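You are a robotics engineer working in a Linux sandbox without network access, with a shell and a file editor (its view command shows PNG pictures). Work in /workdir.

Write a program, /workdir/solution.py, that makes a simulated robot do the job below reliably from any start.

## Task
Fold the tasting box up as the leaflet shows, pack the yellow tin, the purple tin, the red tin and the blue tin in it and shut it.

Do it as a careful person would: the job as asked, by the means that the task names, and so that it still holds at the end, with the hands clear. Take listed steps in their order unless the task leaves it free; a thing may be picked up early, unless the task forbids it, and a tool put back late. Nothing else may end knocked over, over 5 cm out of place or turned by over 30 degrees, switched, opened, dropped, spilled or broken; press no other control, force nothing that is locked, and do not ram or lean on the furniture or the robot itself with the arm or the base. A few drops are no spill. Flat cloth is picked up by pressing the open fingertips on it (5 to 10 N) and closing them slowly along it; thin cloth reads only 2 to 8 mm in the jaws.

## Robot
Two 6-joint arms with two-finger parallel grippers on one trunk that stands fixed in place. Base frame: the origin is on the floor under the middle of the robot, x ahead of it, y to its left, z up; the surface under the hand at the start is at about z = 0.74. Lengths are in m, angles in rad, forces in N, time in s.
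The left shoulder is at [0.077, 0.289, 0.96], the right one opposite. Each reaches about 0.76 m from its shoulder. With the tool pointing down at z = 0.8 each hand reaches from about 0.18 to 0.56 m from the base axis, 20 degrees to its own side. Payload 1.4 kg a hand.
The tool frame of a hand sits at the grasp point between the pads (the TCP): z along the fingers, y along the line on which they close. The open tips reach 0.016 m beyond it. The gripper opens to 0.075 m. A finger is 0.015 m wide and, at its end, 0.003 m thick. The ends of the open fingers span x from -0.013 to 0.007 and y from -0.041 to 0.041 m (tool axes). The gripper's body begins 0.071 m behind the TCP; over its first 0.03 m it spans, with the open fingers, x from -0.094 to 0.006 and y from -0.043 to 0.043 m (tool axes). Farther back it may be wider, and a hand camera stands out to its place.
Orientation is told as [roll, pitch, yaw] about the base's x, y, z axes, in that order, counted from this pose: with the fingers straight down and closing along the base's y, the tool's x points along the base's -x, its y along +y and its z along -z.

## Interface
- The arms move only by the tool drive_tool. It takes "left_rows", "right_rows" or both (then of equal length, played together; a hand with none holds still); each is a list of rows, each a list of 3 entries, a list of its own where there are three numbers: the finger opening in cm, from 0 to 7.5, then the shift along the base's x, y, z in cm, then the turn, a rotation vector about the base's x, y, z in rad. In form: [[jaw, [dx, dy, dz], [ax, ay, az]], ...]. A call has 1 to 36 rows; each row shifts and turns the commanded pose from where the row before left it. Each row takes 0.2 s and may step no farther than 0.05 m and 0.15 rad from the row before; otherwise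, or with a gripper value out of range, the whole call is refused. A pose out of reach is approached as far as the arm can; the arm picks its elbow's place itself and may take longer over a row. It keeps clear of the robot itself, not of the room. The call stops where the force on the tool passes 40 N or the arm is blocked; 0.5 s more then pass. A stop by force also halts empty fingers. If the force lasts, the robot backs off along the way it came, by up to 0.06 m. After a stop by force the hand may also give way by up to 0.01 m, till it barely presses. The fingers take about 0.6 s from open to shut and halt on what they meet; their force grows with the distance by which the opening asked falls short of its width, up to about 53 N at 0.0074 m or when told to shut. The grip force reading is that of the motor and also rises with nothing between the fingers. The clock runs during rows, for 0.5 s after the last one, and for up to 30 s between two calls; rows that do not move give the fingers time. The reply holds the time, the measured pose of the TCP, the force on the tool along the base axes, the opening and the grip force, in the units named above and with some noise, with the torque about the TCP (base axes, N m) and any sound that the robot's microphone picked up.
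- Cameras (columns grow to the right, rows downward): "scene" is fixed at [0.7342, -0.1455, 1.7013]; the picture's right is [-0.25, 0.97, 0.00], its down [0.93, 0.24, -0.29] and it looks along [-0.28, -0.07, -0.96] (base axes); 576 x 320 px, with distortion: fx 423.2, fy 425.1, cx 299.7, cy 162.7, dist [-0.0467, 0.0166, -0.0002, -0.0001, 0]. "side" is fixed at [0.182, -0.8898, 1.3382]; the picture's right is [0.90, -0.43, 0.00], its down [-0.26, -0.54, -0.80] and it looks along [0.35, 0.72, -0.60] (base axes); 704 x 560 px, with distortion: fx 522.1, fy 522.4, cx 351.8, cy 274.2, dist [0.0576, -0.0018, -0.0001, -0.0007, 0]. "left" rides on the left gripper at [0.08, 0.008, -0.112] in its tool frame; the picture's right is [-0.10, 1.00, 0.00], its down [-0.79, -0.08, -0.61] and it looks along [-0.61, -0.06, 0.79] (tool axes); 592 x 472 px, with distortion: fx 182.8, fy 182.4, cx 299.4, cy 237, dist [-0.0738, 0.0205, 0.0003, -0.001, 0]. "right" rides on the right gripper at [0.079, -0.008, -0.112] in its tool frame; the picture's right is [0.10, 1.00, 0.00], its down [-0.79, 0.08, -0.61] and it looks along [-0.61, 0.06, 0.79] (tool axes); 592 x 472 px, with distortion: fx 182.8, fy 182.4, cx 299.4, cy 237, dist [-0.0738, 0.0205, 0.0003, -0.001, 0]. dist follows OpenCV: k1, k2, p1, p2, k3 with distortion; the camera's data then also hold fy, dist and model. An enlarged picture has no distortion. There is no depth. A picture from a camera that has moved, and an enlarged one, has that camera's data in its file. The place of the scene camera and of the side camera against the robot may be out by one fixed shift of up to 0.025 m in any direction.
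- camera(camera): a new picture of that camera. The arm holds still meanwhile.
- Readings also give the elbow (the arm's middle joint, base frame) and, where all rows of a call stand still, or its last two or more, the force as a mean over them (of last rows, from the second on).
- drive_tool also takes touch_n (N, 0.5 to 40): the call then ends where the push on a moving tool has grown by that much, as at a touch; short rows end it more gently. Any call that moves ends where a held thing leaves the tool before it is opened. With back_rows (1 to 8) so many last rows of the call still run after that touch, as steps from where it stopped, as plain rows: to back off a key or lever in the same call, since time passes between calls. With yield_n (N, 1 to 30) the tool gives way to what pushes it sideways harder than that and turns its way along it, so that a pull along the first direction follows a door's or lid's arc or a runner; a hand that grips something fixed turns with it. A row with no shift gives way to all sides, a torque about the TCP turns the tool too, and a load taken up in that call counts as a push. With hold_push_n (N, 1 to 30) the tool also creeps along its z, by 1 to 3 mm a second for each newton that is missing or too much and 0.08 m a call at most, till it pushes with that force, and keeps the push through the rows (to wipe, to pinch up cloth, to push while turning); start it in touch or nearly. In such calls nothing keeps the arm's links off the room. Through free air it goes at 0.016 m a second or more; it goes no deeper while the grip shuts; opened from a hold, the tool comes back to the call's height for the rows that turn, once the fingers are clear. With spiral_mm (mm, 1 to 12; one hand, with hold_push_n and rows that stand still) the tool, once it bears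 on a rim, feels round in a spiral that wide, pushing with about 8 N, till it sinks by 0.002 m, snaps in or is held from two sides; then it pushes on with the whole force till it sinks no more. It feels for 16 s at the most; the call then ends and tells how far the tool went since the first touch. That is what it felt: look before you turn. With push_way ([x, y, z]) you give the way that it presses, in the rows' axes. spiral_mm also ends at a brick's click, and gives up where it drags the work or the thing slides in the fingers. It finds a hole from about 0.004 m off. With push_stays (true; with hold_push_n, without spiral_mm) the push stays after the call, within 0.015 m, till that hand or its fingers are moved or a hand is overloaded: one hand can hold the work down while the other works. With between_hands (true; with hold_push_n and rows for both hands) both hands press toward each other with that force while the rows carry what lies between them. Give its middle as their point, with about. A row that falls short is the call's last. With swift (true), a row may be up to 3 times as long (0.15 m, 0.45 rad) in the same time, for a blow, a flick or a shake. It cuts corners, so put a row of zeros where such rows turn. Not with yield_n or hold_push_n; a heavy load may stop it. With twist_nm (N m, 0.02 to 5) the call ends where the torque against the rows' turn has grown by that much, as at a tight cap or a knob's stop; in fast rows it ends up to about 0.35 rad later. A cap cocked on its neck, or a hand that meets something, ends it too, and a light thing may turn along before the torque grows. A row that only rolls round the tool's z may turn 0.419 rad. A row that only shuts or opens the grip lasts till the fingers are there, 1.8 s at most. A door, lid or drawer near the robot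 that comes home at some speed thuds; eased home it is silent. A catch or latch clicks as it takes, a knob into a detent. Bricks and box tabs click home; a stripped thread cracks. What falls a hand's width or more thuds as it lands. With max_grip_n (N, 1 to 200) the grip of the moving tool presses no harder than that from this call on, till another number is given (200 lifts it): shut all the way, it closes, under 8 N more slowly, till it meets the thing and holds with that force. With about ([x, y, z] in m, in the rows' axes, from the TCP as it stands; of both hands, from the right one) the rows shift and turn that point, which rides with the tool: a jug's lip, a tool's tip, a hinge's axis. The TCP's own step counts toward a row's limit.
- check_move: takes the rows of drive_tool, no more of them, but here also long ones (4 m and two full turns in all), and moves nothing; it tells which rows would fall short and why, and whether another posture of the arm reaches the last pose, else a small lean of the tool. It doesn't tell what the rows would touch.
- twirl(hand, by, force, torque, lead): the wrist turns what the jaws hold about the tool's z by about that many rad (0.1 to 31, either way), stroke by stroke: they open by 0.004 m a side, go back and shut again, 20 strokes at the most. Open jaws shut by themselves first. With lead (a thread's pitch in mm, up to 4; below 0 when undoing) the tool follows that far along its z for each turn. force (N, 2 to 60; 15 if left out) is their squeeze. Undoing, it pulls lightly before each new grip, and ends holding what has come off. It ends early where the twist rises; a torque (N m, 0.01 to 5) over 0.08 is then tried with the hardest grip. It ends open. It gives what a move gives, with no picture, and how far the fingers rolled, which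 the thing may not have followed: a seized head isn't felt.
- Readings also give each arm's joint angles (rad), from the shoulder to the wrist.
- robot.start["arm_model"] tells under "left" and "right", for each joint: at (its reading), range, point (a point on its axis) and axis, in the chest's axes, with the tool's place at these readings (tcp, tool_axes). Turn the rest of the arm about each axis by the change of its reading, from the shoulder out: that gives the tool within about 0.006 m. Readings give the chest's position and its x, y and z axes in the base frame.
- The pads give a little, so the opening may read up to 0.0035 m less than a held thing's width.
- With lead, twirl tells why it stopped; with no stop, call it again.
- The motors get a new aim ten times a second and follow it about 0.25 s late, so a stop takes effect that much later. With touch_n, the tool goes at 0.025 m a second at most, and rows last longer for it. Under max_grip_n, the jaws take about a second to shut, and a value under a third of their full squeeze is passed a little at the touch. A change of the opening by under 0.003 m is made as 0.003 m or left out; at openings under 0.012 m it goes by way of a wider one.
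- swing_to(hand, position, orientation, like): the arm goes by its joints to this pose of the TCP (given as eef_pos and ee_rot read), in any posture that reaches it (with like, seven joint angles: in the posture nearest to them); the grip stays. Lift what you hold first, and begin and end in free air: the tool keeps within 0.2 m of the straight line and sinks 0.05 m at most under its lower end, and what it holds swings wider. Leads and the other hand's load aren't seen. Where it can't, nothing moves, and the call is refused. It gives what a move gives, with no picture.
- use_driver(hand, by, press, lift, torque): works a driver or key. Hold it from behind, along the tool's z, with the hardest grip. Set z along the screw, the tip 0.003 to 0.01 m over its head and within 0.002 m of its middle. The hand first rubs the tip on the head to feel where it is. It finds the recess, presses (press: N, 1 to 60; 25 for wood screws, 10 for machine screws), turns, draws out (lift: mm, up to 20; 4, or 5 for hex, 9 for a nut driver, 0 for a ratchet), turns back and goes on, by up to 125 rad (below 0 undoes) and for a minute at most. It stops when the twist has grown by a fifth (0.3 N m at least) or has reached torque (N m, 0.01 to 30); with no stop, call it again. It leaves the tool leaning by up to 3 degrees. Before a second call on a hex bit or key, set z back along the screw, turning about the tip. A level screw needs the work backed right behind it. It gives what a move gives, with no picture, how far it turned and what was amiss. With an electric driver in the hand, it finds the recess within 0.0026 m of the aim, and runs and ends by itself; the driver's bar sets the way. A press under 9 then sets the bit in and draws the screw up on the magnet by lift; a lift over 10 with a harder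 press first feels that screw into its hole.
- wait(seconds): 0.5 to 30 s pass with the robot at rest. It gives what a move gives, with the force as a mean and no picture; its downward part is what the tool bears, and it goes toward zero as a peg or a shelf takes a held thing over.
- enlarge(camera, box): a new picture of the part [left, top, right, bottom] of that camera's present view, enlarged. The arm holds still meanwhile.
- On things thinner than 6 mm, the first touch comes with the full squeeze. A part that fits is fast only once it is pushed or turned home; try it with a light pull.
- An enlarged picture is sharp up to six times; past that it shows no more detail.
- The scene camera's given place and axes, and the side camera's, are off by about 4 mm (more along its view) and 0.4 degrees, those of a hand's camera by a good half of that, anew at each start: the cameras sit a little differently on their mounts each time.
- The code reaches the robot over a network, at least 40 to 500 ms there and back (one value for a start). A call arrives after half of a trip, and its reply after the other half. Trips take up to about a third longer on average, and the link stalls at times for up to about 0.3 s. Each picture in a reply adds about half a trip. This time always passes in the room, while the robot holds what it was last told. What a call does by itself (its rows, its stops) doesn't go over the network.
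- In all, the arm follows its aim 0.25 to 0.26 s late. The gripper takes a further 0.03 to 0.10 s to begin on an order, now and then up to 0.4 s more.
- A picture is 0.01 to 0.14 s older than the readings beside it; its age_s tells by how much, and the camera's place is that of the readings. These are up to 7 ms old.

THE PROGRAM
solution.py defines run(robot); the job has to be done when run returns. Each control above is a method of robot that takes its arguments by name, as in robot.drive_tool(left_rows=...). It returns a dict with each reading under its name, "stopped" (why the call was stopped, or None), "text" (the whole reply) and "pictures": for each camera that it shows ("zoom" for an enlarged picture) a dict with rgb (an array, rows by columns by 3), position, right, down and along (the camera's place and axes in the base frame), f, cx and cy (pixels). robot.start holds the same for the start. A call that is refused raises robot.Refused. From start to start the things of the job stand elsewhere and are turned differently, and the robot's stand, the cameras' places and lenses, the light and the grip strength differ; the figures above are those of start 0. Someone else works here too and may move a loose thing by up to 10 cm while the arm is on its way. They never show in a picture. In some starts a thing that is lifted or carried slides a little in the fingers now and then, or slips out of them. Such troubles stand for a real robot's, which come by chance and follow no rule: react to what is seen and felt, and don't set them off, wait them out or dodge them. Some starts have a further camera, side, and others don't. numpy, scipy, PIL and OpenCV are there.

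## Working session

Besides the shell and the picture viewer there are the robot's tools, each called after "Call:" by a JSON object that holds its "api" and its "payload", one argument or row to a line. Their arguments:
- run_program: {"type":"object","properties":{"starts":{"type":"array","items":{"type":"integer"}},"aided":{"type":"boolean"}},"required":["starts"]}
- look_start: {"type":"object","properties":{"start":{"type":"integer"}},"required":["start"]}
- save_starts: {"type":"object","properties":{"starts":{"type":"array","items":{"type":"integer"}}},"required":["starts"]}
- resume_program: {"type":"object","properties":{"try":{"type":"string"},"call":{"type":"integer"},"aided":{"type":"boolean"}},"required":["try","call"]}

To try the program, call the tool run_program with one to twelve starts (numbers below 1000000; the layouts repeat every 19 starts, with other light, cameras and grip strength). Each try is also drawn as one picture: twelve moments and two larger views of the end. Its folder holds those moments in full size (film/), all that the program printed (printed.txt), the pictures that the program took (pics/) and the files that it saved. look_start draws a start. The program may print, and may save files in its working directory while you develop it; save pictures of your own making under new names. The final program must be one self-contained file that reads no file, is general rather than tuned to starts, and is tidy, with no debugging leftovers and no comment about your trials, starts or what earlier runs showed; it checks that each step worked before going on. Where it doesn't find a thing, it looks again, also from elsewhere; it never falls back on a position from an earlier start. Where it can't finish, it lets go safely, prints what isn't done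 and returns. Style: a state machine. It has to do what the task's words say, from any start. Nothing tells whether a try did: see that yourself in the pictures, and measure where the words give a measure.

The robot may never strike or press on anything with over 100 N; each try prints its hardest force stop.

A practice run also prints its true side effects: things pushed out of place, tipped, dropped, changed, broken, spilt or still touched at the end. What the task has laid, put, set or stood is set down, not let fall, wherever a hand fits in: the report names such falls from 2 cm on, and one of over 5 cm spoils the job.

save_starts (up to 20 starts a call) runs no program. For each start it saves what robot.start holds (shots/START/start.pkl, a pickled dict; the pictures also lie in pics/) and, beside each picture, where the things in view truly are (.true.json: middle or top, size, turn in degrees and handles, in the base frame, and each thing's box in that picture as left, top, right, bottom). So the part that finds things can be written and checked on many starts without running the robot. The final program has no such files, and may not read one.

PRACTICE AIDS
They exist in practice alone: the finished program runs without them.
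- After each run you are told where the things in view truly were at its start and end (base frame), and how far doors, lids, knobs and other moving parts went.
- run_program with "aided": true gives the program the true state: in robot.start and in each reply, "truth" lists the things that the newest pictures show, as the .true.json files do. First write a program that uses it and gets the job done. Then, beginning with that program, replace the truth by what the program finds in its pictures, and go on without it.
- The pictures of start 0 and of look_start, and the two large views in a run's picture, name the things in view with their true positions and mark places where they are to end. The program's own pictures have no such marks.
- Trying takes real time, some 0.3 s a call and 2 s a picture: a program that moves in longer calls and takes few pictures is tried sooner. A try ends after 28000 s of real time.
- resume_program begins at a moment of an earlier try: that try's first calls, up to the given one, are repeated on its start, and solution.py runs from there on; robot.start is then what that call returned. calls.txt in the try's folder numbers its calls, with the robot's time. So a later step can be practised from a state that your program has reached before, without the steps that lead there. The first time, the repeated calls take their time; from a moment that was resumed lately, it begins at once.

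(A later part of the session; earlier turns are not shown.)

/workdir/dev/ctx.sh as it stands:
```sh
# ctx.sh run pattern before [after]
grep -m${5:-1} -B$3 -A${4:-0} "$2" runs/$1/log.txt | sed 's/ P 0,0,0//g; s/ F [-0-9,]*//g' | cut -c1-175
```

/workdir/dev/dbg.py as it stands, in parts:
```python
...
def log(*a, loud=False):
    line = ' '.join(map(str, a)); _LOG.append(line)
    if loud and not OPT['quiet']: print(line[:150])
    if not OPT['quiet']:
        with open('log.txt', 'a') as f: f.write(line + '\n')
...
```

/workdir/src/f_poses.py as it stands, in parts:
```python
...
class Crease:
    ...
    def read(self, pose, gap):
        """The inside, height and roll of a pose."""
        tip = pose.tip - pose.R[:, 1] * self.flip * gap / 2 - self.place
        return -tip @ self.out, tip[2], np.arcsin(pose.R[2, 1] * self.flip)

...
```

```bash
cd /workdir && sed -n '/^class Crease/,/^def astride/p' src/f_poses.py
```

```text
class Crease:
    """A crease that lies on the table, as a hand straddles it: one finger inside it, the other beyond its flap."""

    def __init__(self, box, name):
        u, v, length, self.flip = FLAPS[name]
        self.box, self.place, self.length = box, box.at(u, v), length * MM
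        self.out = PANEL[name].out[0] * box.u + PANEL[name].out[1] * box.v

    def pose(self, inside, height, roll, gap):
        """The inner fingertip stands inside the crease by inside; roll lifts the outer finger."""
        R = turn(roll * np.cross(self.out, Z)) @ tool_axes(self.flip * self.out)
        return Pose.of_tip(self.place - inside * self.out + height * Z + R[:, 1] * self.flip * gap / 2, R)

    def read(self, pose, gap):
        """The inside, height and roll of a pose."""
        tip = pose.tip - pose.R[:, 1] * self.flip * gap / 2 - self.place
        return -tip @ self.out, tip[2], np.arcsin(pose.R[2, 1] * self.flip)

    def finger(self, gap, share=1.0):
        """The inner fingertip in tool axes, or a point that share of the way from the middle to it."""
        return np.array([0, -self.flip * share * gap / 2, TIP])

    def pushing(self, inside, over):
        """The pose of the right hand with its outer fingertip that far inside a side's crease and over its middle."""
        R = tool_axes(self.flip * self.out, np.sin(25 * DEG) * self.box.u - np.cos(25 * DEG) * Z)
        outer = self.place - 0.015 * self.box.u - inside * self.out + (over + CARD / 2) * Z
        return Pose.of_tip(outer - R[:, 1] * self.flip * PUSHING_GAP / 2, R)

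    def reached(self, pose):
        """The inside and over of such a pose."""
        tip = pose.p + pose.R @ self.finger(PUSHING_GAP, -1) - self.place
        return np.array([-tip @ self.out, tip[2] - CARD / 2])

    @staticmethod
    def face(radius, angle):
        """The inside and over of a point on the flap's outer face."""
        return np.array([-radius * np.cos(angle) - CARD / 2 * np.sin(angle), radius * np.sin(angle) - CARD / 2 * np.cos(angle)])


def upheld(box, name):
    """The box as it is to stand while a flap is bent: an ear's side leans out a little, so that the ear clears the base."""
    side = PANEL[name].parent
    return box if name in WINGS else box.folded({side: min(86 * DEG, box.folds[side] + 3 * DEG)})


def on_flap(box, name, flip, lean):
    """The pose of a hand that pinches an ear or a wing by its rim; it leans toward the flap's end by lean."""
    panel = PANEL[name]
    up, (F, t) = PANEL[panel.parent].out, box.frames()[name]
    out, high = (0.030, 0.028) if name in WINGS else (0.033 - 0.018 * np.tan(lean), 0.007)
    return Pose.of_tip(F @ (panel.crease + out * panel.out + high * up) + t, F @ tool_axes(flip * Z, -up - np.tan(lean) * panel.out))


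def flap_hold(box, name, angle, flip, lean):
    return on_flap(upheld(box, name).folded({name: angle}), name, flip, lean)


def flap_start(box, name, first, flip, lean):
    """The open hand round a flap as it stands, turned ahead to the angle first."""
    return Pose.of_tip(on_flap(box, name, flip, lean).tip, flap_hold(box, name, first, flip, lean).R)


def flap_jaw(ahead):
    return 0.05 + 0.02 * np.sin(ahead)


def tuck_hold(box):
    """The pose of the right hand as it pinches the tuck from the side."""
    (F, t), panel = box.frames()["tuck"], PANEL["tuck"]
    return Pose.of_tip(F @ (panel.crease + 0.018 * panel.out) + t, F @ tool_axes(Z, -panel.out - Y))


def corner_hold(box, opened, tuck):
    """The left hand astride the tuck's crease, a fingertip on either face, when the lid is open by opened; and its gap."""
    box = box.folded({"lid": np.pi - box.folds["back wall"] - opened, "tuck": tuck})
    upper, lower = box.point("lid", -258.5, 0, 0), box.point("tuck", -310.5, 0, 0)
    closing = unit(lower - upper)
    return Pose.of_tip((upper + lower) / 2, tool_axes(closing, np.cross(box.v, closing))), np.linalg.norm(lower - upper)


def tin_hold(arm, place, yaw, lean):
    """The pose of a hand round a tin; yaw counts from the arm's plane, and the hand leans back toward the arm."""
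    ahead = heading(np.arctan2(*(place - arm.root)[1::-1]) + yaw)
    R = tool_axes(np.cross(Z, ahead), np.sin(lean) * ahead - np.cos(lean) * Z)
    return Pose.of_tip(place + 0.02 * Z + 0.009 * R[:, 2], R)


def gap_to_tins(balls, places):
    least = np.inf
    for place in places:
        beside = np.maximum(np.linalg.norm(balls[:, :2] - place[:2], axis=1) - TIN_RADIUS, 0)
        least = min(least, (np.hypot(beside, np.maximum(balls[:, 2] - place[2] - TIN_HEIGHT, 0)) - balls[:, 3]).min())
    return least


# ---------------------------------------------------------------- where the box has to lie

STAGES = ("right side", "left side", "back ears", "front ears", "front wall")
WORK, LID_WORK = (0.355, -0.07, 86 * DEG), (0.385, 0.08, 82 * DEG)
HOLDS = {"right side": ((27, 0, 3), 42), "left side": ((27, 45, 3), 42), "back ears": ((55, 40, 3), 35),
         "front ears": ((-32, 15, 3), 20), "front wall": ((-30, 15, 3), 20)}


def stage_poses(body, box, stage):
    """What a stage asks of the arms: (arm, gap, ways), where any one way, a list of poses, will do."""
    left, right = body.arms
    if stage == "lid":
        tuck, raised = Crease(box, "tuck"), box.folded({"back wall": 15 * DEG, "lid": 38 * DEG, "tuck": 15 * DEG})
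        under = [fingertips(box, right, (u, 0, z), lean) for u, z, lean in ((-342, 0, 42), (-342, 65, 40), (-148, 0, 58))]
        bent = box.folded({"back wall": 4 * DEG, "lid": 27 * DEG, "tuck": 104 * DEG})
        needs = [(right, OPEN, [[tuck.pose(0.019, CARD, roll, OPEN) for roll in (LEVEL, 38 * DEG)]]), (right, 0, [under]),
                 (right, 0.01, [[tuck_hold(raised), tuck_hold(bent)]]), (left, 0, [[astride(box, (63, 39), 0, 30)]])]
        return needs + [(right, 0.04, [[flap_hold(raised, name, angle * DEG, flip, lean * DEG) for angle in (first, 80, 150)]
                                       for first, lean in ((0, 12), (30, 12), (30, 0)) for flip in (1, -1)]) for name in WINGS]
    worker, holder = (left, right) if stage.startswith("front") else (right, left)
    needs = [(holder, 0, [[fingertips(box, holder, *HOLDS[stage])]])]
    if stage.endswith("side"):
        crease = Crease(box, stage)
        return needs + [(right, OPEN, [[crease.pose(0.019, CARD, roll, OPEN) for roll in (LEVEL, 23 * DEG)]]),
                        (right, PUSHING_GAP, [[crease.pushing(-0.06, 0), crease.pushing(-0.06, 0.05), crease.pushing(0.03, 0.015)]])]
    if stage.endswith("ears"):
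        for hand in ("left", "right"):
            name = "%s %s" % (hand, stage[:-1])
            needs.append((worker, 0.02, [[flap_hold(box, name, angle * DEG, flip, lean * DEG) for angle in (15, 80, 147)]
                                         for flip in (1, -1) for lean in (0, 15)]))
        return needs
    sweep = [astride(box, *step) for step in (((198, 1), 36, 0), ((150, 36), 48, 0), ((66, 89), 55, 50), ((52, 23), 0, 36))]
    inner = [Crease(box, "inner wall").pose(0.021, CARD, roll, OPEN) for roll in (LEVEL, 38 * DEG)]
    return needs + [(left, 0.03, [sweep]), (right, OPEN, [inner])]


def stage_ease(body, table, box, stage):
    """How well the box lies for a stage: within reach, borne by the table and clear of the leaflet; ample from 1 on."""
    raised = {"right side": (), "left side": STAGES[:1], "lid": STAGES[:2] + FRONT}.get(stage, STAGES[:2])
    box = Box(*box.centre[:2], box.yaw, dict.fromkeys(raised, 90 * DEG))
    borne = table.margin(box.at(0, 62 if stage == "right side" else 42)) / 0.02
    least = min(1.3, borne, table.gap(np.pad(box.rims(), ((0, 0), (0, 1)))).min() / 0.012)
    for arm, gap, ways in stage_poses(body, box, stage):
        best = -np.inf
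        for way in ways:
            if best < least:
                best = max(best, min(min(arm.ease(pose, gap), table.gap(arm.balls(pose, gap)).min() / 0.012) for pose in way))
        least = min(least, best)
    return least


def plan_berths(body, table):
    """For each stage the place of the box; it stays where it is from stage to stage as far as that serves."""
    boxes = [Box(x, y, yaw * DEG) for x in np.arange(0.315, 0.39, 0.01) for y in np.arange(-0.115, -0.03, 0.015)
             for yaw in (82, 86, 90, 94)]
    merits = np.array([[stage_ease(body, table, box, stage) for box in boxes] for stage in STAGES])
    places = np.array([[*box.centre[:2], 0.2 * box.yaw] for box in boxes])
    apart = np.linalg.norm(places[:, None] - places, axis=2)
    costs = (1.3 - merits) ** 2 + 2 * np.linalg.norm(places - np.multiply(WORK, [1, 1, 0.2]), axis=1)
    moves = 0.7 * (apart > 0) + 3 * apart
    for index in range(len(STAGES) - 2, -1, -1):
        costs[index] += (costs[index + 1] + moves).min(axis=1)
    chosen, berths = costs[0].argmin(), {}
    for stage, cost in zip(STAGES, costs):
        chosen = (cost + moves[chosen]).argmin()
        berths[stage] = (*boxes[chosen].centre[:2], boxes[chosen].yaw)
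    places = [(x, y, yaw * DEG) for x in np.arange(0.355, 0.41, 0.0125) for y in (0.05, 0.075, 0.1, 0.125) for yaw in (78, 82, 86)]
    berths["lid"] = max(places, key=lambda place: min(0.8, stage_ease(body, table, Box(*place), "lid"))
                        - 4 * np.linalg.norm(np.subtract(place, LID_WORK) * [1, 1, 0.2]))
    return berths
```

```bash
cd /workdir && grep -n -A3 "def crease_moment" src/*.py; for s in runs/070_start* runs/066_start*; do grep -B3 "push_over.*R g[^L]*P 0,0,0 F.* off" $s/log.txt | grep "push_over L" | grep -v "R g[^L]*P 0,0,0" | awk '{ if ($0 ~ /R g/) print }' | sed 's/ F [-0-9,]*//g; s/.*R g[^ ]* at //; s/ P [-0-9]*,/ P/; s/ off [-0-9]*,/ o/; s/^[-0-9]*,//' | tr '\n' '|' | cut -c1-200; echo; done
```

```text
src/f_poses.py:11:def crease_moment(angle):
src/f_poses.py-12-    """N m that a crease as wide as the box needs to bend to this angle for the first time."""
src/f_poses.py-13-    return 0.35 * min(angle, 7 * DEG + 0.42 * angle)
src/f_poses.py-14-
30,21 P-4,-12 o7,2|29,19 P-4,-18 o-1,3|26,15 P-4,-20 o-3,-2|-27,18 P4,-15 o-2,5|-26,16 P4,-20 o1,4|-24,12 P4,-24 o2,-1|

33,18 P-4,-13 o9,-0|33,17 P-4,-17 o-0,3|31,16 P-4,-20 o-1,1|-27,19 P4,-15 o-1,5|-26,16 P4,-21 o1,3|-25,14 P4,-23 o0,1|

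28,22 P-4,-12 o4,4|26,20 P-4,-18 o-1,3|24,15 P-4,-21 o-2,-2|-27,18 P4,-16 o-0,5|-25,14 P4,-20 o3,0|-25,14 P4,-19 o-0,-0|

28,22 P-4,-13 o3,4|24,15 P-4,-19 o-4,-1|23,16 P-4,-15 o-0,-3|-26,20 P4,-14 o-2,6|-24,16 P4,-21 o3,2|-23,16 P4,-22 o0,1|

31,20 P-4,-12 o8,2|30,18 P-4,-18 o-1,4|27,13 P-4,-22 o-3,-1|-28,20 P4,-14 o-3,4|-27,18 P4,-20 o1,3|-26,16 P4,-23 o1,1|

32,18 P-4,-13 o7,1|31,17 P-4,-18 o-1,3|29,15 P-4,-21 o-2,1|-30,19 P4,-15 o-3,5|-28,16 P4,-21 o2,3|-27,14 P4,-24 o1,0|

36,18 P-4,-13 o11,2|43,12 P-4,-21 o7,1|54,5 P-4,-26 o11,-3|-29,16 P4,-16 o-1,4|-28,15 P4,-21 o1,3|-27,11 P4,-24 o2,-1|

33,19 P-4,-13 o9,2|32,18 P-4,-20 o-1,5|29,13 P-4,-25 o-3,-0|-27,20 P4,-15 o-2,5|-26,17 P4,-20 o1,3|-24,15 P4,-23 o2,0|

34,17 P-4,-13 o10,1|34,16 P-4,-19 o-0,4|31,12 P-4,-23 o-3,-0|-28,18 P4,-16 o-1,4|-28,17 P4,-20 o0,3|-27,14 P4,-23 o2,0|

30,19 P-4,-12 o7,1|29,18 P-4,-17 o-1,3|27,14 P-4,-20 o-2,-1|-26,20 P4,-14 o-1,5|-24,18 P4,-20 o1,3|-22,14 P4,-22 o3,-1|

27,22 P-4,-12 o5,4|22,15 P-4,-19 o-4,-1|22,15 P-4,-16 o-0,-3|-29,19 P4,-15 o-1,3|-28,17 P4,-18 o0,2|-26,14 P4,-20 o2,-2|

32,18 P-4,-13 o8,1|32,17 P-4,-18 o-0,3|29,13 P-4,-21 o-3,-2|-30,19 P4,-15 o-2,3|-29,18 P4,-19 o1,2|-27,15 P4,-21 o2,-1|

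12,6 P-4,-13 o-12,-11|-15,22 P-4,-4 o-26,0|-42,36 P-4,-4 o-27,4|24,4 P-4,-14 o0,-10|-0,13 P-4,-4 o-24,-0|-30,24 P-4,-4 o-29,4|15,28 P-4,-10 o-1,9|10,20 P-4,-18 o-4,-0|10,20 P-4,-15 o-0,-2|-29,19 P4,-1

32,19 P-4,-12 o9,3|30,17 P-4,-20 o-1,5|28,12 P-4,-24 o-3,-0|-26,20 P4,-14 o0,3|-25,19 P4,-17 o1,1|-25,18 P4,-18 o0,1|

27,23 P-4,-12 o5,4|23,17 P-4,-19 o-4,0|22,15 P-4,-17 o-1,-3|-29,20 P4,-15 o-1,3|-28,18 P4,-18 o0,2|-28,18 P4,-19 o0,1|-28,18 P4,-13 o-5,5|-28,14 P4,-21 o0,3|-28,14 P4,-23 o-0,2|

25,23 P-4,-12 o3,5|21,16 P-4,-19 o-4,-0|21,16 P-4,-17 o-0,-2|-23,22 P4,-13 o1,4|-22,20 P4,-17 o1,2|-20,17 P4,-19 o2,-2|

25,23 P-4,-12 o4,5|23,20 P-4,-18 o-2,4|21,15 P-4,-21 o-3,-2|-28,20 P4,-15 o-1,3|-27,19 P4,-18 o1,2|-26,18 P4,-19 o0,1|

24,24 P-4,-11 o5,7|20,17 P-4,-20 o-4,2|20,16 P-4,-20 o-1,-1|-24,22 P4,-13 o0,3|-23,20 P4,-16 o1,2|-23,20 P4,-18 o0,1|-27,18 P4,-14 o-2,6|-26,15 P4,-21 o1,4|-25,14 P4,-24 o1,2|

27,22 P-4,-12 o6,5|23,15 P-4,-20 o-4,1|22,14 P-4,-20 o-1,-2|-26,20 P4,-15 o0,2|-26,19 P4,-16 o0,2|-26,19 P4,-18 o0,1|-26,17 P4,-14 o-2,5|-25,14 P4,-19 o1,2|-25,14 P4,-21 o-0,2|

28,23 P-4,-12 o7,4|24,18 P-4,-19 o-3,2|23,15 P-4,-19 o-2,-2|-26,20 P4,-14 o-0,3|-25,19 P4,-17 o1,2|-24,18 P4,-19 o1,1|
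```

```bash
cd /workdir && grep -n "== front_wall" -A48 runs/070_start40/log.txt | sed 's/ F [-0-9,]*//g; s/ P 0,0,0//g' | cut -c1-170 | sed -n '1,75p'
```

```text
194:== front_wall t450.3 cpu 47
195- 453 rest<front_wall L g74.8/0 at 378,98,162 off 1,-1,-2
196- 456 lift_flap R g75.0/0 at 157,9,68 off 1,-1,-0
197-  look67 zr q0.94 0.328 -0.085 84 err 5 0 1 
198- 458 meet_edge R g75.0/0 at 155,10,11 off 0,-0,2
199- 460 land<meet_edge R g74.4/0 at 155,11,2 P 0,0,-24 off 0,1,2
200- 461 meet_edge R g70.0/4 at 157,10,2 P 0,0,-24 off 4,0,1
201-   * t470 stopped in row 36 (right hand): the held thing left the tool; the commanded pose is now the measured one
202-     stop r cmd-read [ -60.614 -103.854  -90.75 ] [-0.448  0.194 -0.018][ 0.6  0.4 -1.1] gap 0.0428 0.0
203-   regain l [-0.212  0.254 -1.447] [-0.312  0.054 -1.347] [ 0.002 -0.001 -0.002] False t473
204- 473 roll_edge R g43.4/0 at 152,9,11 P 0,0,-26 off 5,-1,-11
205- 476 lift_flap R g75.0/0 at 141,12,49 off -14,2,-10
206- 478 lift_flap R g75.0/0 at 30,14,69 off -15,4,-15
207-  look69 zr q0.91 0.330 -0.093 84 err 8 2 1 iw=19~3/12 ls=85~0/92
208-   regain r [ -5.287 -12.214 -14.494] [-0.687 -0.814 -2.394] [-0.008  0.004 -0.001] False t482
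209- 482 hold_down R g0.0/40 at -31,15,91 off -1,0,-2
210- 483 hold_down R g0.0/40 at -29,14,14 off 1,-1,2
211- 486 land<hold_down R g0.0/40 at -29,15,4 P 0,0,-25 off 1,-0,1
212- 488 roll_front L g0.0/41 at 191,2,60 off 1,2,0 R g0.0/40 at -30,15,4 P 0,0,-25 off -0,-0,1
213-  look71 zl q0.84 0.328 -0.094 84 err 6 1 1 ls=85~0/92
214- 490 roll_front L g0.0/41 at 199,0,16 off -1,0,4
215- 491 land<roll_front L g0.0/40 at 199,1,0 P 0,0,-2 off 1,1,-1
216- 500 roll_front L g37.2/1 at 64,0,19 P 0,0,-6 off -6,0,-4
217- 502 roll_front L g25.2/2 at 69,0,17 P 0,0,-3 off -3,0,-2
218- 504 roll_front L g21.6/9 at 70,1,17 off -2,1,-1
219- 505 roll_front L g18.2/10 at 71,1,18 P 0,0,2 off -3,1,-0
220-== seat_tabs t505.4
221- 508 seat_tabs L g17.8/8 at 72,-0,18 off -5,-0,-0
222- 510 seat_tabs L g11.0/15 at 74,-0,18 off -3,-0,0
223- 511 seat_tabs L g21.8/1 at 74,-0,20 off -10,-0,4
224- 514 seat_tabs L g22.4/4 at 76,-1,18 P 8,0,-4 off -8,-1,3 R g0.0/39 at -30,15,3 P -5,-0,-25 off -1,1,0
225-!! seat_tabs r [ 0.311 -0.121  0.743] {'trunk': -2}
226-!! seat_tabs r [ 0.311 -0.121  0.743] {'trunk': -7}
227- 516 seat_tabs L g23.0/6 at 76,-1,18 P 13,0,-6 off -8,-1,2 R g0.0/39 at -31,15,1 P -8,-0,-25 off -2,2,-1
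228-!! seat_tabs r [ 0.311 -0.121  0.743] {'trunk': -12}
229- 518 seat_tabs L g23.2/8 at 78,-1,17 P 17,0,-8 off -6,-1,1 R g0.0/40 at -30,15,2 P -10,-0,-25 off -1,1,-0
230-!! seat_tabs r [ 0.311 -0.121  0.743] {'trunk': -17}
231-!! seat_tabs r [ 0.311 -0.121  0.743] {'trunk': -22}
232- 520 seat_tabs L g23.4/9 at 78,-1,16 P 20,0,-9 off -6,-1,1 R g0.0/39 at -29,13,3 P -12,-0,-25 off -0,-0,0
233- 522 seat_tabs L g23.6/10 at 80,-1,16 P 22,0,-10 off -4,-1,1 R g0.0/40 at -29,13,3 P -13,-0,-25 off -0,-0,0
234- 525 seat_tabs L g22.6/5 at 82,-1,18 P 10,0,-4 off -2,-1,3 R g0.0/40 at -30,15,3 P -6,-0,-25 off -1,1,0
235- 527 seat_tabs L g21.6/0 at 82,0,16 off -2,0,0 R g0.0/40 at -28,13,3 P 0,0,-25 off 1,-0,1
236- 528 seat_tabs L g21.6/0 at 81,1,66 off 2,1,-4
237- 531 press_wall_top L g0.0/41 at 75,-1,64 off -0,-1,4
238- 532 land<press_wall_top L g0.0/40 at 75,-0,56 P 0,0,-4 off 0,-0,2
239- 535 press_wall_top L g0.0/40 at 77,-0,55 P 0,0,-23 off 2,-0,1
240- 537 press_wall_top L g0.0/40 at 78,3,68 off 3,3,-6
241- 538 press_wall_top L g0.0/40 at 75,38,61 off -0,-2,1
242- 540 land<press_wall_top L g0.0/40 at 76,40,56 P 0,0,-4 off 1,-0,2
--
257:== front_wall t564.8 cpu 54
258- 573 hold_down R g0.0/40 at -31,13,96 off -1,-2,3
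259- 575 hold_down R g0.0/40 at -30,13,14 off 0,-2,2
260- 577 land<hold_down R g0.0/40 at -30,14,4 P 0,0,-25 off -0,-1,1
261- 579 roll_front L g0.0/36 at 192,0,61 off 2,0,1 R g0.0/39 at -30,14,4 P 0,0,-25 off -0,-0,1
262-  look77 zl q0.85 0.328 -0.096 84 err 6 -1 -0 fw=89~2/90 wt=116~3/70 iw=70~4/107 rs=86~0/90 ls=86~0/90 lfe=83~1/90
263- 583 roll_front L g0.0/36 at 198,0,15 off -2,0,3
264- 585 land<roll_front L g0.0/36 at 200,0,1 P 0,0,-2 off 2,0,0
265-   * t593 stopped in row 34 (left hand): the held thing left the tool; the commanded pose is now the measured one
266-     stop l cmd-read [ 1.453 -7.096 -7.3  ] [ 0.038 -0.011 -0.   ][-0.7 -0.7  0.8] gap 0.0464 6.4
267- 595 roll_front L g41.4/50 at 69,4,24 P 0,0,-6 off -1,4,1
268- 596 roll_front L g41.2/49 at 68,4,23 P 0,0,-3 off -4,4,4
269- 598 roll_front L g41.2/48 at 69,3,24 off -3,3,6
270- 600 roll_front L g41.0/48 at 69,4,23 P 0,0,2 off -5,4,5
271-== seat_tabs t599.5
272- 602 seat_tabs L g41.6/13 at 70,2,23 off -7,2,5
273- 604 seat_tabs L g41.4/20 at 70,2,23 off -7,2,5
274- 606 seat_tabs L g41.0/29 at 70,2,23 off -7,2,5
275- 608 seat_tabs L g40.8/40 at 70,2,23 off -7,2,5
276- 610 seat_tabs L g40.4/51 at 72,3,21 off -12,3,6
277- 611 seat_tabs L g36.8/51 at 70,2,25 off -9,2,-45
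278- 614 lift_off<front_wall R g0.0/40 at -41,16,76 off -5,2,-6
279-TROUBLE front_wall t614 ['front_wall']: the tabs did not click home
280-   * t615 stopped in row 4 (left hand): the held thing left the tool; the commanded pose is now the measured one
281-     stop r cmd-read [0.189 6.014 3.398] [ 0.036  0.009 -0.003][-0.2  0.6  0.3] gap 0.012 0.0
```

```bash
cd /workdir && sed -n '243,256p' runs/070_start40/log.txt | sed 's/ F [-0-9,]*//g; s/ P 0,0,0//g' | cut -c1-170; for s in 47 38 43; do echo "-- $s"; grep -m1 "== seat_tabs" -B4 -A22 runs/070_start$s/log.txt | grep -v "^!!" | sed 's/ F [-0-9,]*//g; s/ P 0,0,0//g; s/seat_tabs //; s/R g0.0.* P/R P/' | cut -c1-120 | sed '/lift_off/,$d' | head -24; done
```

```text
 543 press_wall_top L g0.0/40 at 76,41,55 P 0,0,-23 off 1,1,1
 545 press_wall_top L g0.0/40 at 78,43,69 off 3,3,-5
 546 press_wall_top L g0.0/40 at 74,-39,63 off -1,1,3
 548 land<press_wall_top L g0.0/40 at 74,-40,56 P 0,0,-4 off -1,-0,2
 551 press_wall_top L g0.0/40 at 74,-39,56 P 0,0,-23 off -1,1,2
 553 press_wall_top L g0.0/40 at 76,-38,68 off 1,2,-6
 555 lift_off<front_wall R g0.0/40 at -36,14,80 off -0,1,-2
TROUBLE front_wall t555 ['front_wall']: the tabs did not click home
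 556 let_go R g12.0/0 at -36,14,80 off 0,0,0
 559 rest<let_go R g75.0/0 at -346,-9,162 off 2,-1,-2
 562 let_go L g12.0/0 at 75,-38,125 off -0,1,-3
 565 rest<let_go L g75.0/0 at 384,97,165 off -1,-1,1
  look73 s q0.88 0.327 -0.094 84 err 5 1 -0 fw=90~5/90 wt=60~10/70 iw=62~10/?
  look74 zlr q0.86 0.328 -0.095 84 err 6 -0 -0 fw=89~5/90 wt=67~6/70 iw=71~6/?
-- 47
 475 roll_front L g35.7/0 at 63,1,24 P 0,0,-6 off -7,1,1
 477 roll_front L g25.9/1 at 68,2,22 P 0,0,-3 off -4,2,3
 478 roll_front L g22.0/10 at 69,2,22 off -3,2,4
 480 roll_front L g21.3/27 at 71,2,22 P 0,0,2 off -4,2,4
== t480.0
 482 L g21.3/12 at 71,0,21 off -6,0,3
 485 L g19.9/18 at 72,1,22 off -5,1,4
 487 L g19.2/27 at 72,1,22 off -5,1,4
 489 L g17.1/33 at 72,1,22 off -5,1,4
 491 L g22.4/1 at 74,0,22 off -10,0,7
 493 L g21.7/0 at 79,4,68 off -0,4,-2
-- 38
 514 roll_front L g21.6/9 at 68,-1,18 off -4,-1,-0
   * t516 stopped in row 5 (left hand): the held thing left the tool; the commanded pose is now the measured one
     stop l cmd-read [-0.183 -1.078  5.093] [ 0.005 -0.    -0.002][ 0.1  0.1 -0.5] gap 0.0166 0.1
 518 roll_front L g16.6/0 at 74,0,20 P 0,0,2 off -0,0,2
== t517.6
 520 L g8.8/18 at 74,-2,22 off -3,-2,4
 522 L g22.0/1 at 74,-2,21 off -10,-2,6
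 524 L g22.7/4 at 75,-2,20 P 8,-0,-4 off -9,-2,5 R P -5,0,-25 off -1,1,-3
 527 L g23.0/7 at 75,-3,19 P 13,-0,-6 off -9,-3,4 R P -8,0,-25 off -1,3,-5
 529 L g23.2/8 at 77,-2,18 P 17,-0,-8 off -7,-2,3 R P -10,0,-25 off -1,3,-5
 532 L g23.6/9 at 78,-2,17 P 20,-0,-9 off -6,-2,2 R P -12,0,-25 off -1,3,-5
 534 L g23.9/10 at 81,-2,16 P 22,-0,-10 off -3,-2,1 R P -13,0,-25 off -1,2,-5
 537 L g22.9/5 at 81,-3,17 P 10,-0,-4 off -3,-3,2 R P -6,0,-25 off -0,1,-2
 540 L g22.0/0 at 80,-2,16 off -4,-2,1 R P 0,0,-25 off 0,-1,-2
 541 L g22.0/0 at 79,1,67 off 0,1,-3
 544 press_wall_top L g0.0/41 at 75,-1,64 off -0,-1,4
   * t545 heard: click, click
 545 land<press_wall_top L g0.0/41 at 76,-1,56 P 0,0,-4 off 1,-1,2
 549 press_wall_top L g0.0/41 at 75,1,55 P 0,0,-23 off 0,1,1
 550 press_wall_top L g0.0/41 at 79,4,67 off 4,4,-7
-- 43
 476 roll_front L g22.0/11 at 72,1,15 off -1,1,-3
   * t478 stopped in row 5 (left hand): the held thing left the tool; the commanded pose is now the measured one
     stop l cmd-read [-0.714 -2.396  6.355] [-0.005 -0.005 -0.002][-0.3  0.3 -0.6] gap 0.0167 1.7
 479 roll_front L g17.1/2 at 74,-1,19 P 0,0,2 off -1,-1,1
== t479.2
 482 L g8.7/32 at 77,0,19 off -0,0,1
 483 L g21.7/0 at 82,-0,17 off -2,-0,2
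 486 L g22.4/4 at 83,-3,17 P 8,-0,-4 off -1,-3,1 R P -5,0,-25 off -3,2,-4
 488 L g22.8/6 at 83,-3,16 P 13,-0,-6 off -1,-3,1 R P -8,0,-25 off -3,4,-5
 491 L g23.2/8 at 85,-2,15 P 17,-0,-8 off 1,-2,-0 R P -10,0,-25 off -3,4,-5
 493 L g23.6/8 at 85,-3,14 P 20,-0,-9 off 1,-3,-1 R P -12,0,-25 off -3,4,-7
 496 L g23.6/10 at 85,-3,13 P 22,-0,-10 off 1,-3,-2 R P -13,0,-25 off -4,4,-6
   * t499 heard: click, click
 499 L g22.4/4 at 85,-3,15 P 10,-0,-4 off 1,-3,0 R P -6,0,-25 off -2,3,-5
 501 L g21.7/0 at 82,1,16 off -2,1,1 R P 0,0,-25 off -2,0,-3
 503 L g21.7/0 at 80,3,65 off 1,3,-5
 505 press_wall_top L g0.0/39 at 75,-1,65 off -0,-1,5
 507 land<press_wall_top L g0.0/39 at 76,1,57 P 0,0,-4 off 1,1,3
 510 press_wall_top L g0.0/40 at 77,1,55 P 0,0,-23 off 2,1,1
 512 press_wall_top L g0.0/39 at 77,3,69 off 2,3,-5
```

```bash
cd /workdir && cat > dev/tb.py <<'EOF'
import sys,glob,re
for f in sorted(sum((glob.glob('runs/%s_start*/log.txt'%r) for r in sys.argv[1:]),[])):
    L=open(f).read().split('\n'); out=[]; on=False; last=''
    for l in L:
        if l.startswith('== seat_tabs'): on=True; out.append('|'); k=0
        if not on: continue
        m=re.match(r' *\d+ (\S+) L g([\d.]+)/(\d+) at (-?\d+),(-?\d+),(-?\d+) P (-?\d+),(-?\d+),(-?\d+)',l)
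        if 'heard' in l: out.append('C%d'%l.count('click'))
        if m and m[1]=='seat_tabs':
            if m[7]=='0' and float(m[2])<21.5 and k==0: out.append('%s/%s@%s'%(m[2],m[3],m[6]))
            elif m[7]!='0': k=1; out.append(m[7])
        if m and m[1]=='press_wall_top' and m[9]=='-23': out.append('T')
        if 'lift_off<front_wall' in l: on=False
    print(f[5:-8],' '.join(out)[:170])
EOF
python3 dev/tb.py 063 064 065 066 070; sed -n '/^def astride/,/^def fingertips/p;/^def fingertips/,/^class/p' src/f_poses.py | head -30; grep -n "inner wall\|wall top\|front wall" src/b_model.py | head
```

```text
063_start7 
064_start1 
064_start12 | 18.2/10@20 10.0/15@20 C2 8 T
064_start16 
064_start2 
064_start3 
064_start8 | 18.1/12@20 16.3/19@20 8.9/26@20 8 13 17 20 C2 22 T
065_start0 
066_start1 | 17.6/9@18 8.6/21@18 8 13 17 20 C2 22 T
066_start14 | 8.9/26@23 8 13 17 20 22 10 C2 T
066_start16 | 12.9/8@21 8.9/22@21 8 13 17 20 22 10 C2 T
066_start17 | 19.3/10@22 16.6/18@21 8.8/28@22 C2 8 T
066_start2 | 17.5/8@17 8.9/19@17 8 13 17 20 C2 22 T
066_start3 | 19.4/9@18 8.7/20@18 8 13 17 20 C2 22 T
066_start5 | 9.0/21@15 8 13 17 20 C2 22 T
066_start6 | 18.1/8@18 12.4/15@18 8.6/27@18 8 13 17 20 22 C2 10 T
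066_start8 | 18.1/12@20 16.3/18@20 8.9/30@20 8 13 17 20 C2 22 T
066_start9 | 13.2/10@20 8.9/28@20 8 C2 13 T
070_start38 | 8.8/18@22 8 13 17 20 22 10 C2 T
070_start39 | 18.6/10@21 17.3/20@21 8.9/26@22 8 C2 13 T
070_start40 | 17.8/8@18 11.0/15@18 8 13 17 20 22 10 T T T | | 0.0/28@22
070_start41 | 9.2/6@18 8 13 17 20 C2 22 T
070_start42 | 13.3/8@18 8.9/21@18 8 13 C2 17 T
070_start43 | 8.7/32@19 8 13 17 20 22 C2 10 T
070_start44 | 12.5/8@31 8.7/19@30 8 13 17 20 22 10 T T T | 8.7/20@14 8 13 17 20 22 10 T T T | 8.7/22@15 8 13 17 20 22 10 T T T | 9.5/8@16 8 13 17 20 22 10 T T T
070_start45 | 18.1/9@22 15.0/18@22 8.7/30@23 8 13 17 20 C2 22 T
070_start46 | 12.9/8@17 8.5/33@17 8 13 17 20 C2 22 T
070_start47 | 21.3/12@21 19.9/18@22 19.2/27@22 17.1/33@22 | 14.3/7@13 8.8/23@14 8 13 17 20 C2 22 T
def fingertips(box, arm, place, lean):
    """The pose of such a hand with the middle of its tips at a place (mm) of the box."""
    return Pose.of_tip(box.at(*place), leaning(box, arm, lean))


def astride(box, inner, lean, gap):
def astride(box, inner, lean, gap):
    """The pose of the left hand over the front wall, open by gap, with its inner fingertip at (u, z); all in mm."""
    """The pose of the left hand over the front wall, open by gap, with its inner fingertip at (u, z); all in mm."""
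    R = tool_axes(box.u, -np.cos(lean * DEG) * Z - np.sin(lean * DEG) * box.u)
    R = tool_axes(box.u, -np.cos(lean * DEG) * Z - np.sin(lean * DEG) * box.u)
    return Pose.of_tip(box.at(inner[0], 0, inner[1]) + R[:, 1] * gap * MM / 2, R)
    return Pose.of_tip(box.at(inner[0], 0, inner[1]) + R[:, 1] * gap * MM / 2, R)




class Crease:
class Crease:
    """A crease that lies on the table, as a hand straddles it: one finger inside it, the other beyond its flap."""

    def __init__(self, box, name):
        u, v, length, self.flip = FLAPS[name]
        self.box, self.place, self.length = box, box.at(u, v), length * MM
        self.out = PANEL[name].out[0] * box.u + PANEL[name].out[1] * box.v

    def pose(self, inside, height, roll, gap):
        """The inner fingertip stands inside the crease by inside; roll lifts the outer finger."""
        R = turn(roll * np.cross(self.out, Z)) @ tool_axes(self.flip * self.out)
        return Pose.of_tip(self.place - inside * self.out + height * Z + R[:, 1] * self.flip * gap / 2, R)
16:        "front wall": ("base", (81.5, 0), (1, 0), mirrored([(131.5, 83), (81.5, 83)])),
17:        "wall top": ("front wall", (131.5, 0), (1, 0), mirrored([(138.5, 78.5), (131.5, 78.5)])),
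18:        "inner wall": ("wall top", (138.5, 0), (1, 0), mirrored([(186.5, 75.7), (138.5, 78.5)])),
31:            ("tab", "inner wall", (186.5, 44), (1, 0), [(189.3, 26.7), (189.3, 61.7), (186.5, 61.7), (186.5, 26.7)]),
57:FRONT, LID, WINGS = ("front wall", "wall top", "inner wall"), ("back wall", "lid", "tuck"), ("left wing", "right wing")
73:    """Where the box lies and how it is folded; u points to its front wall, v to its right side."""
```

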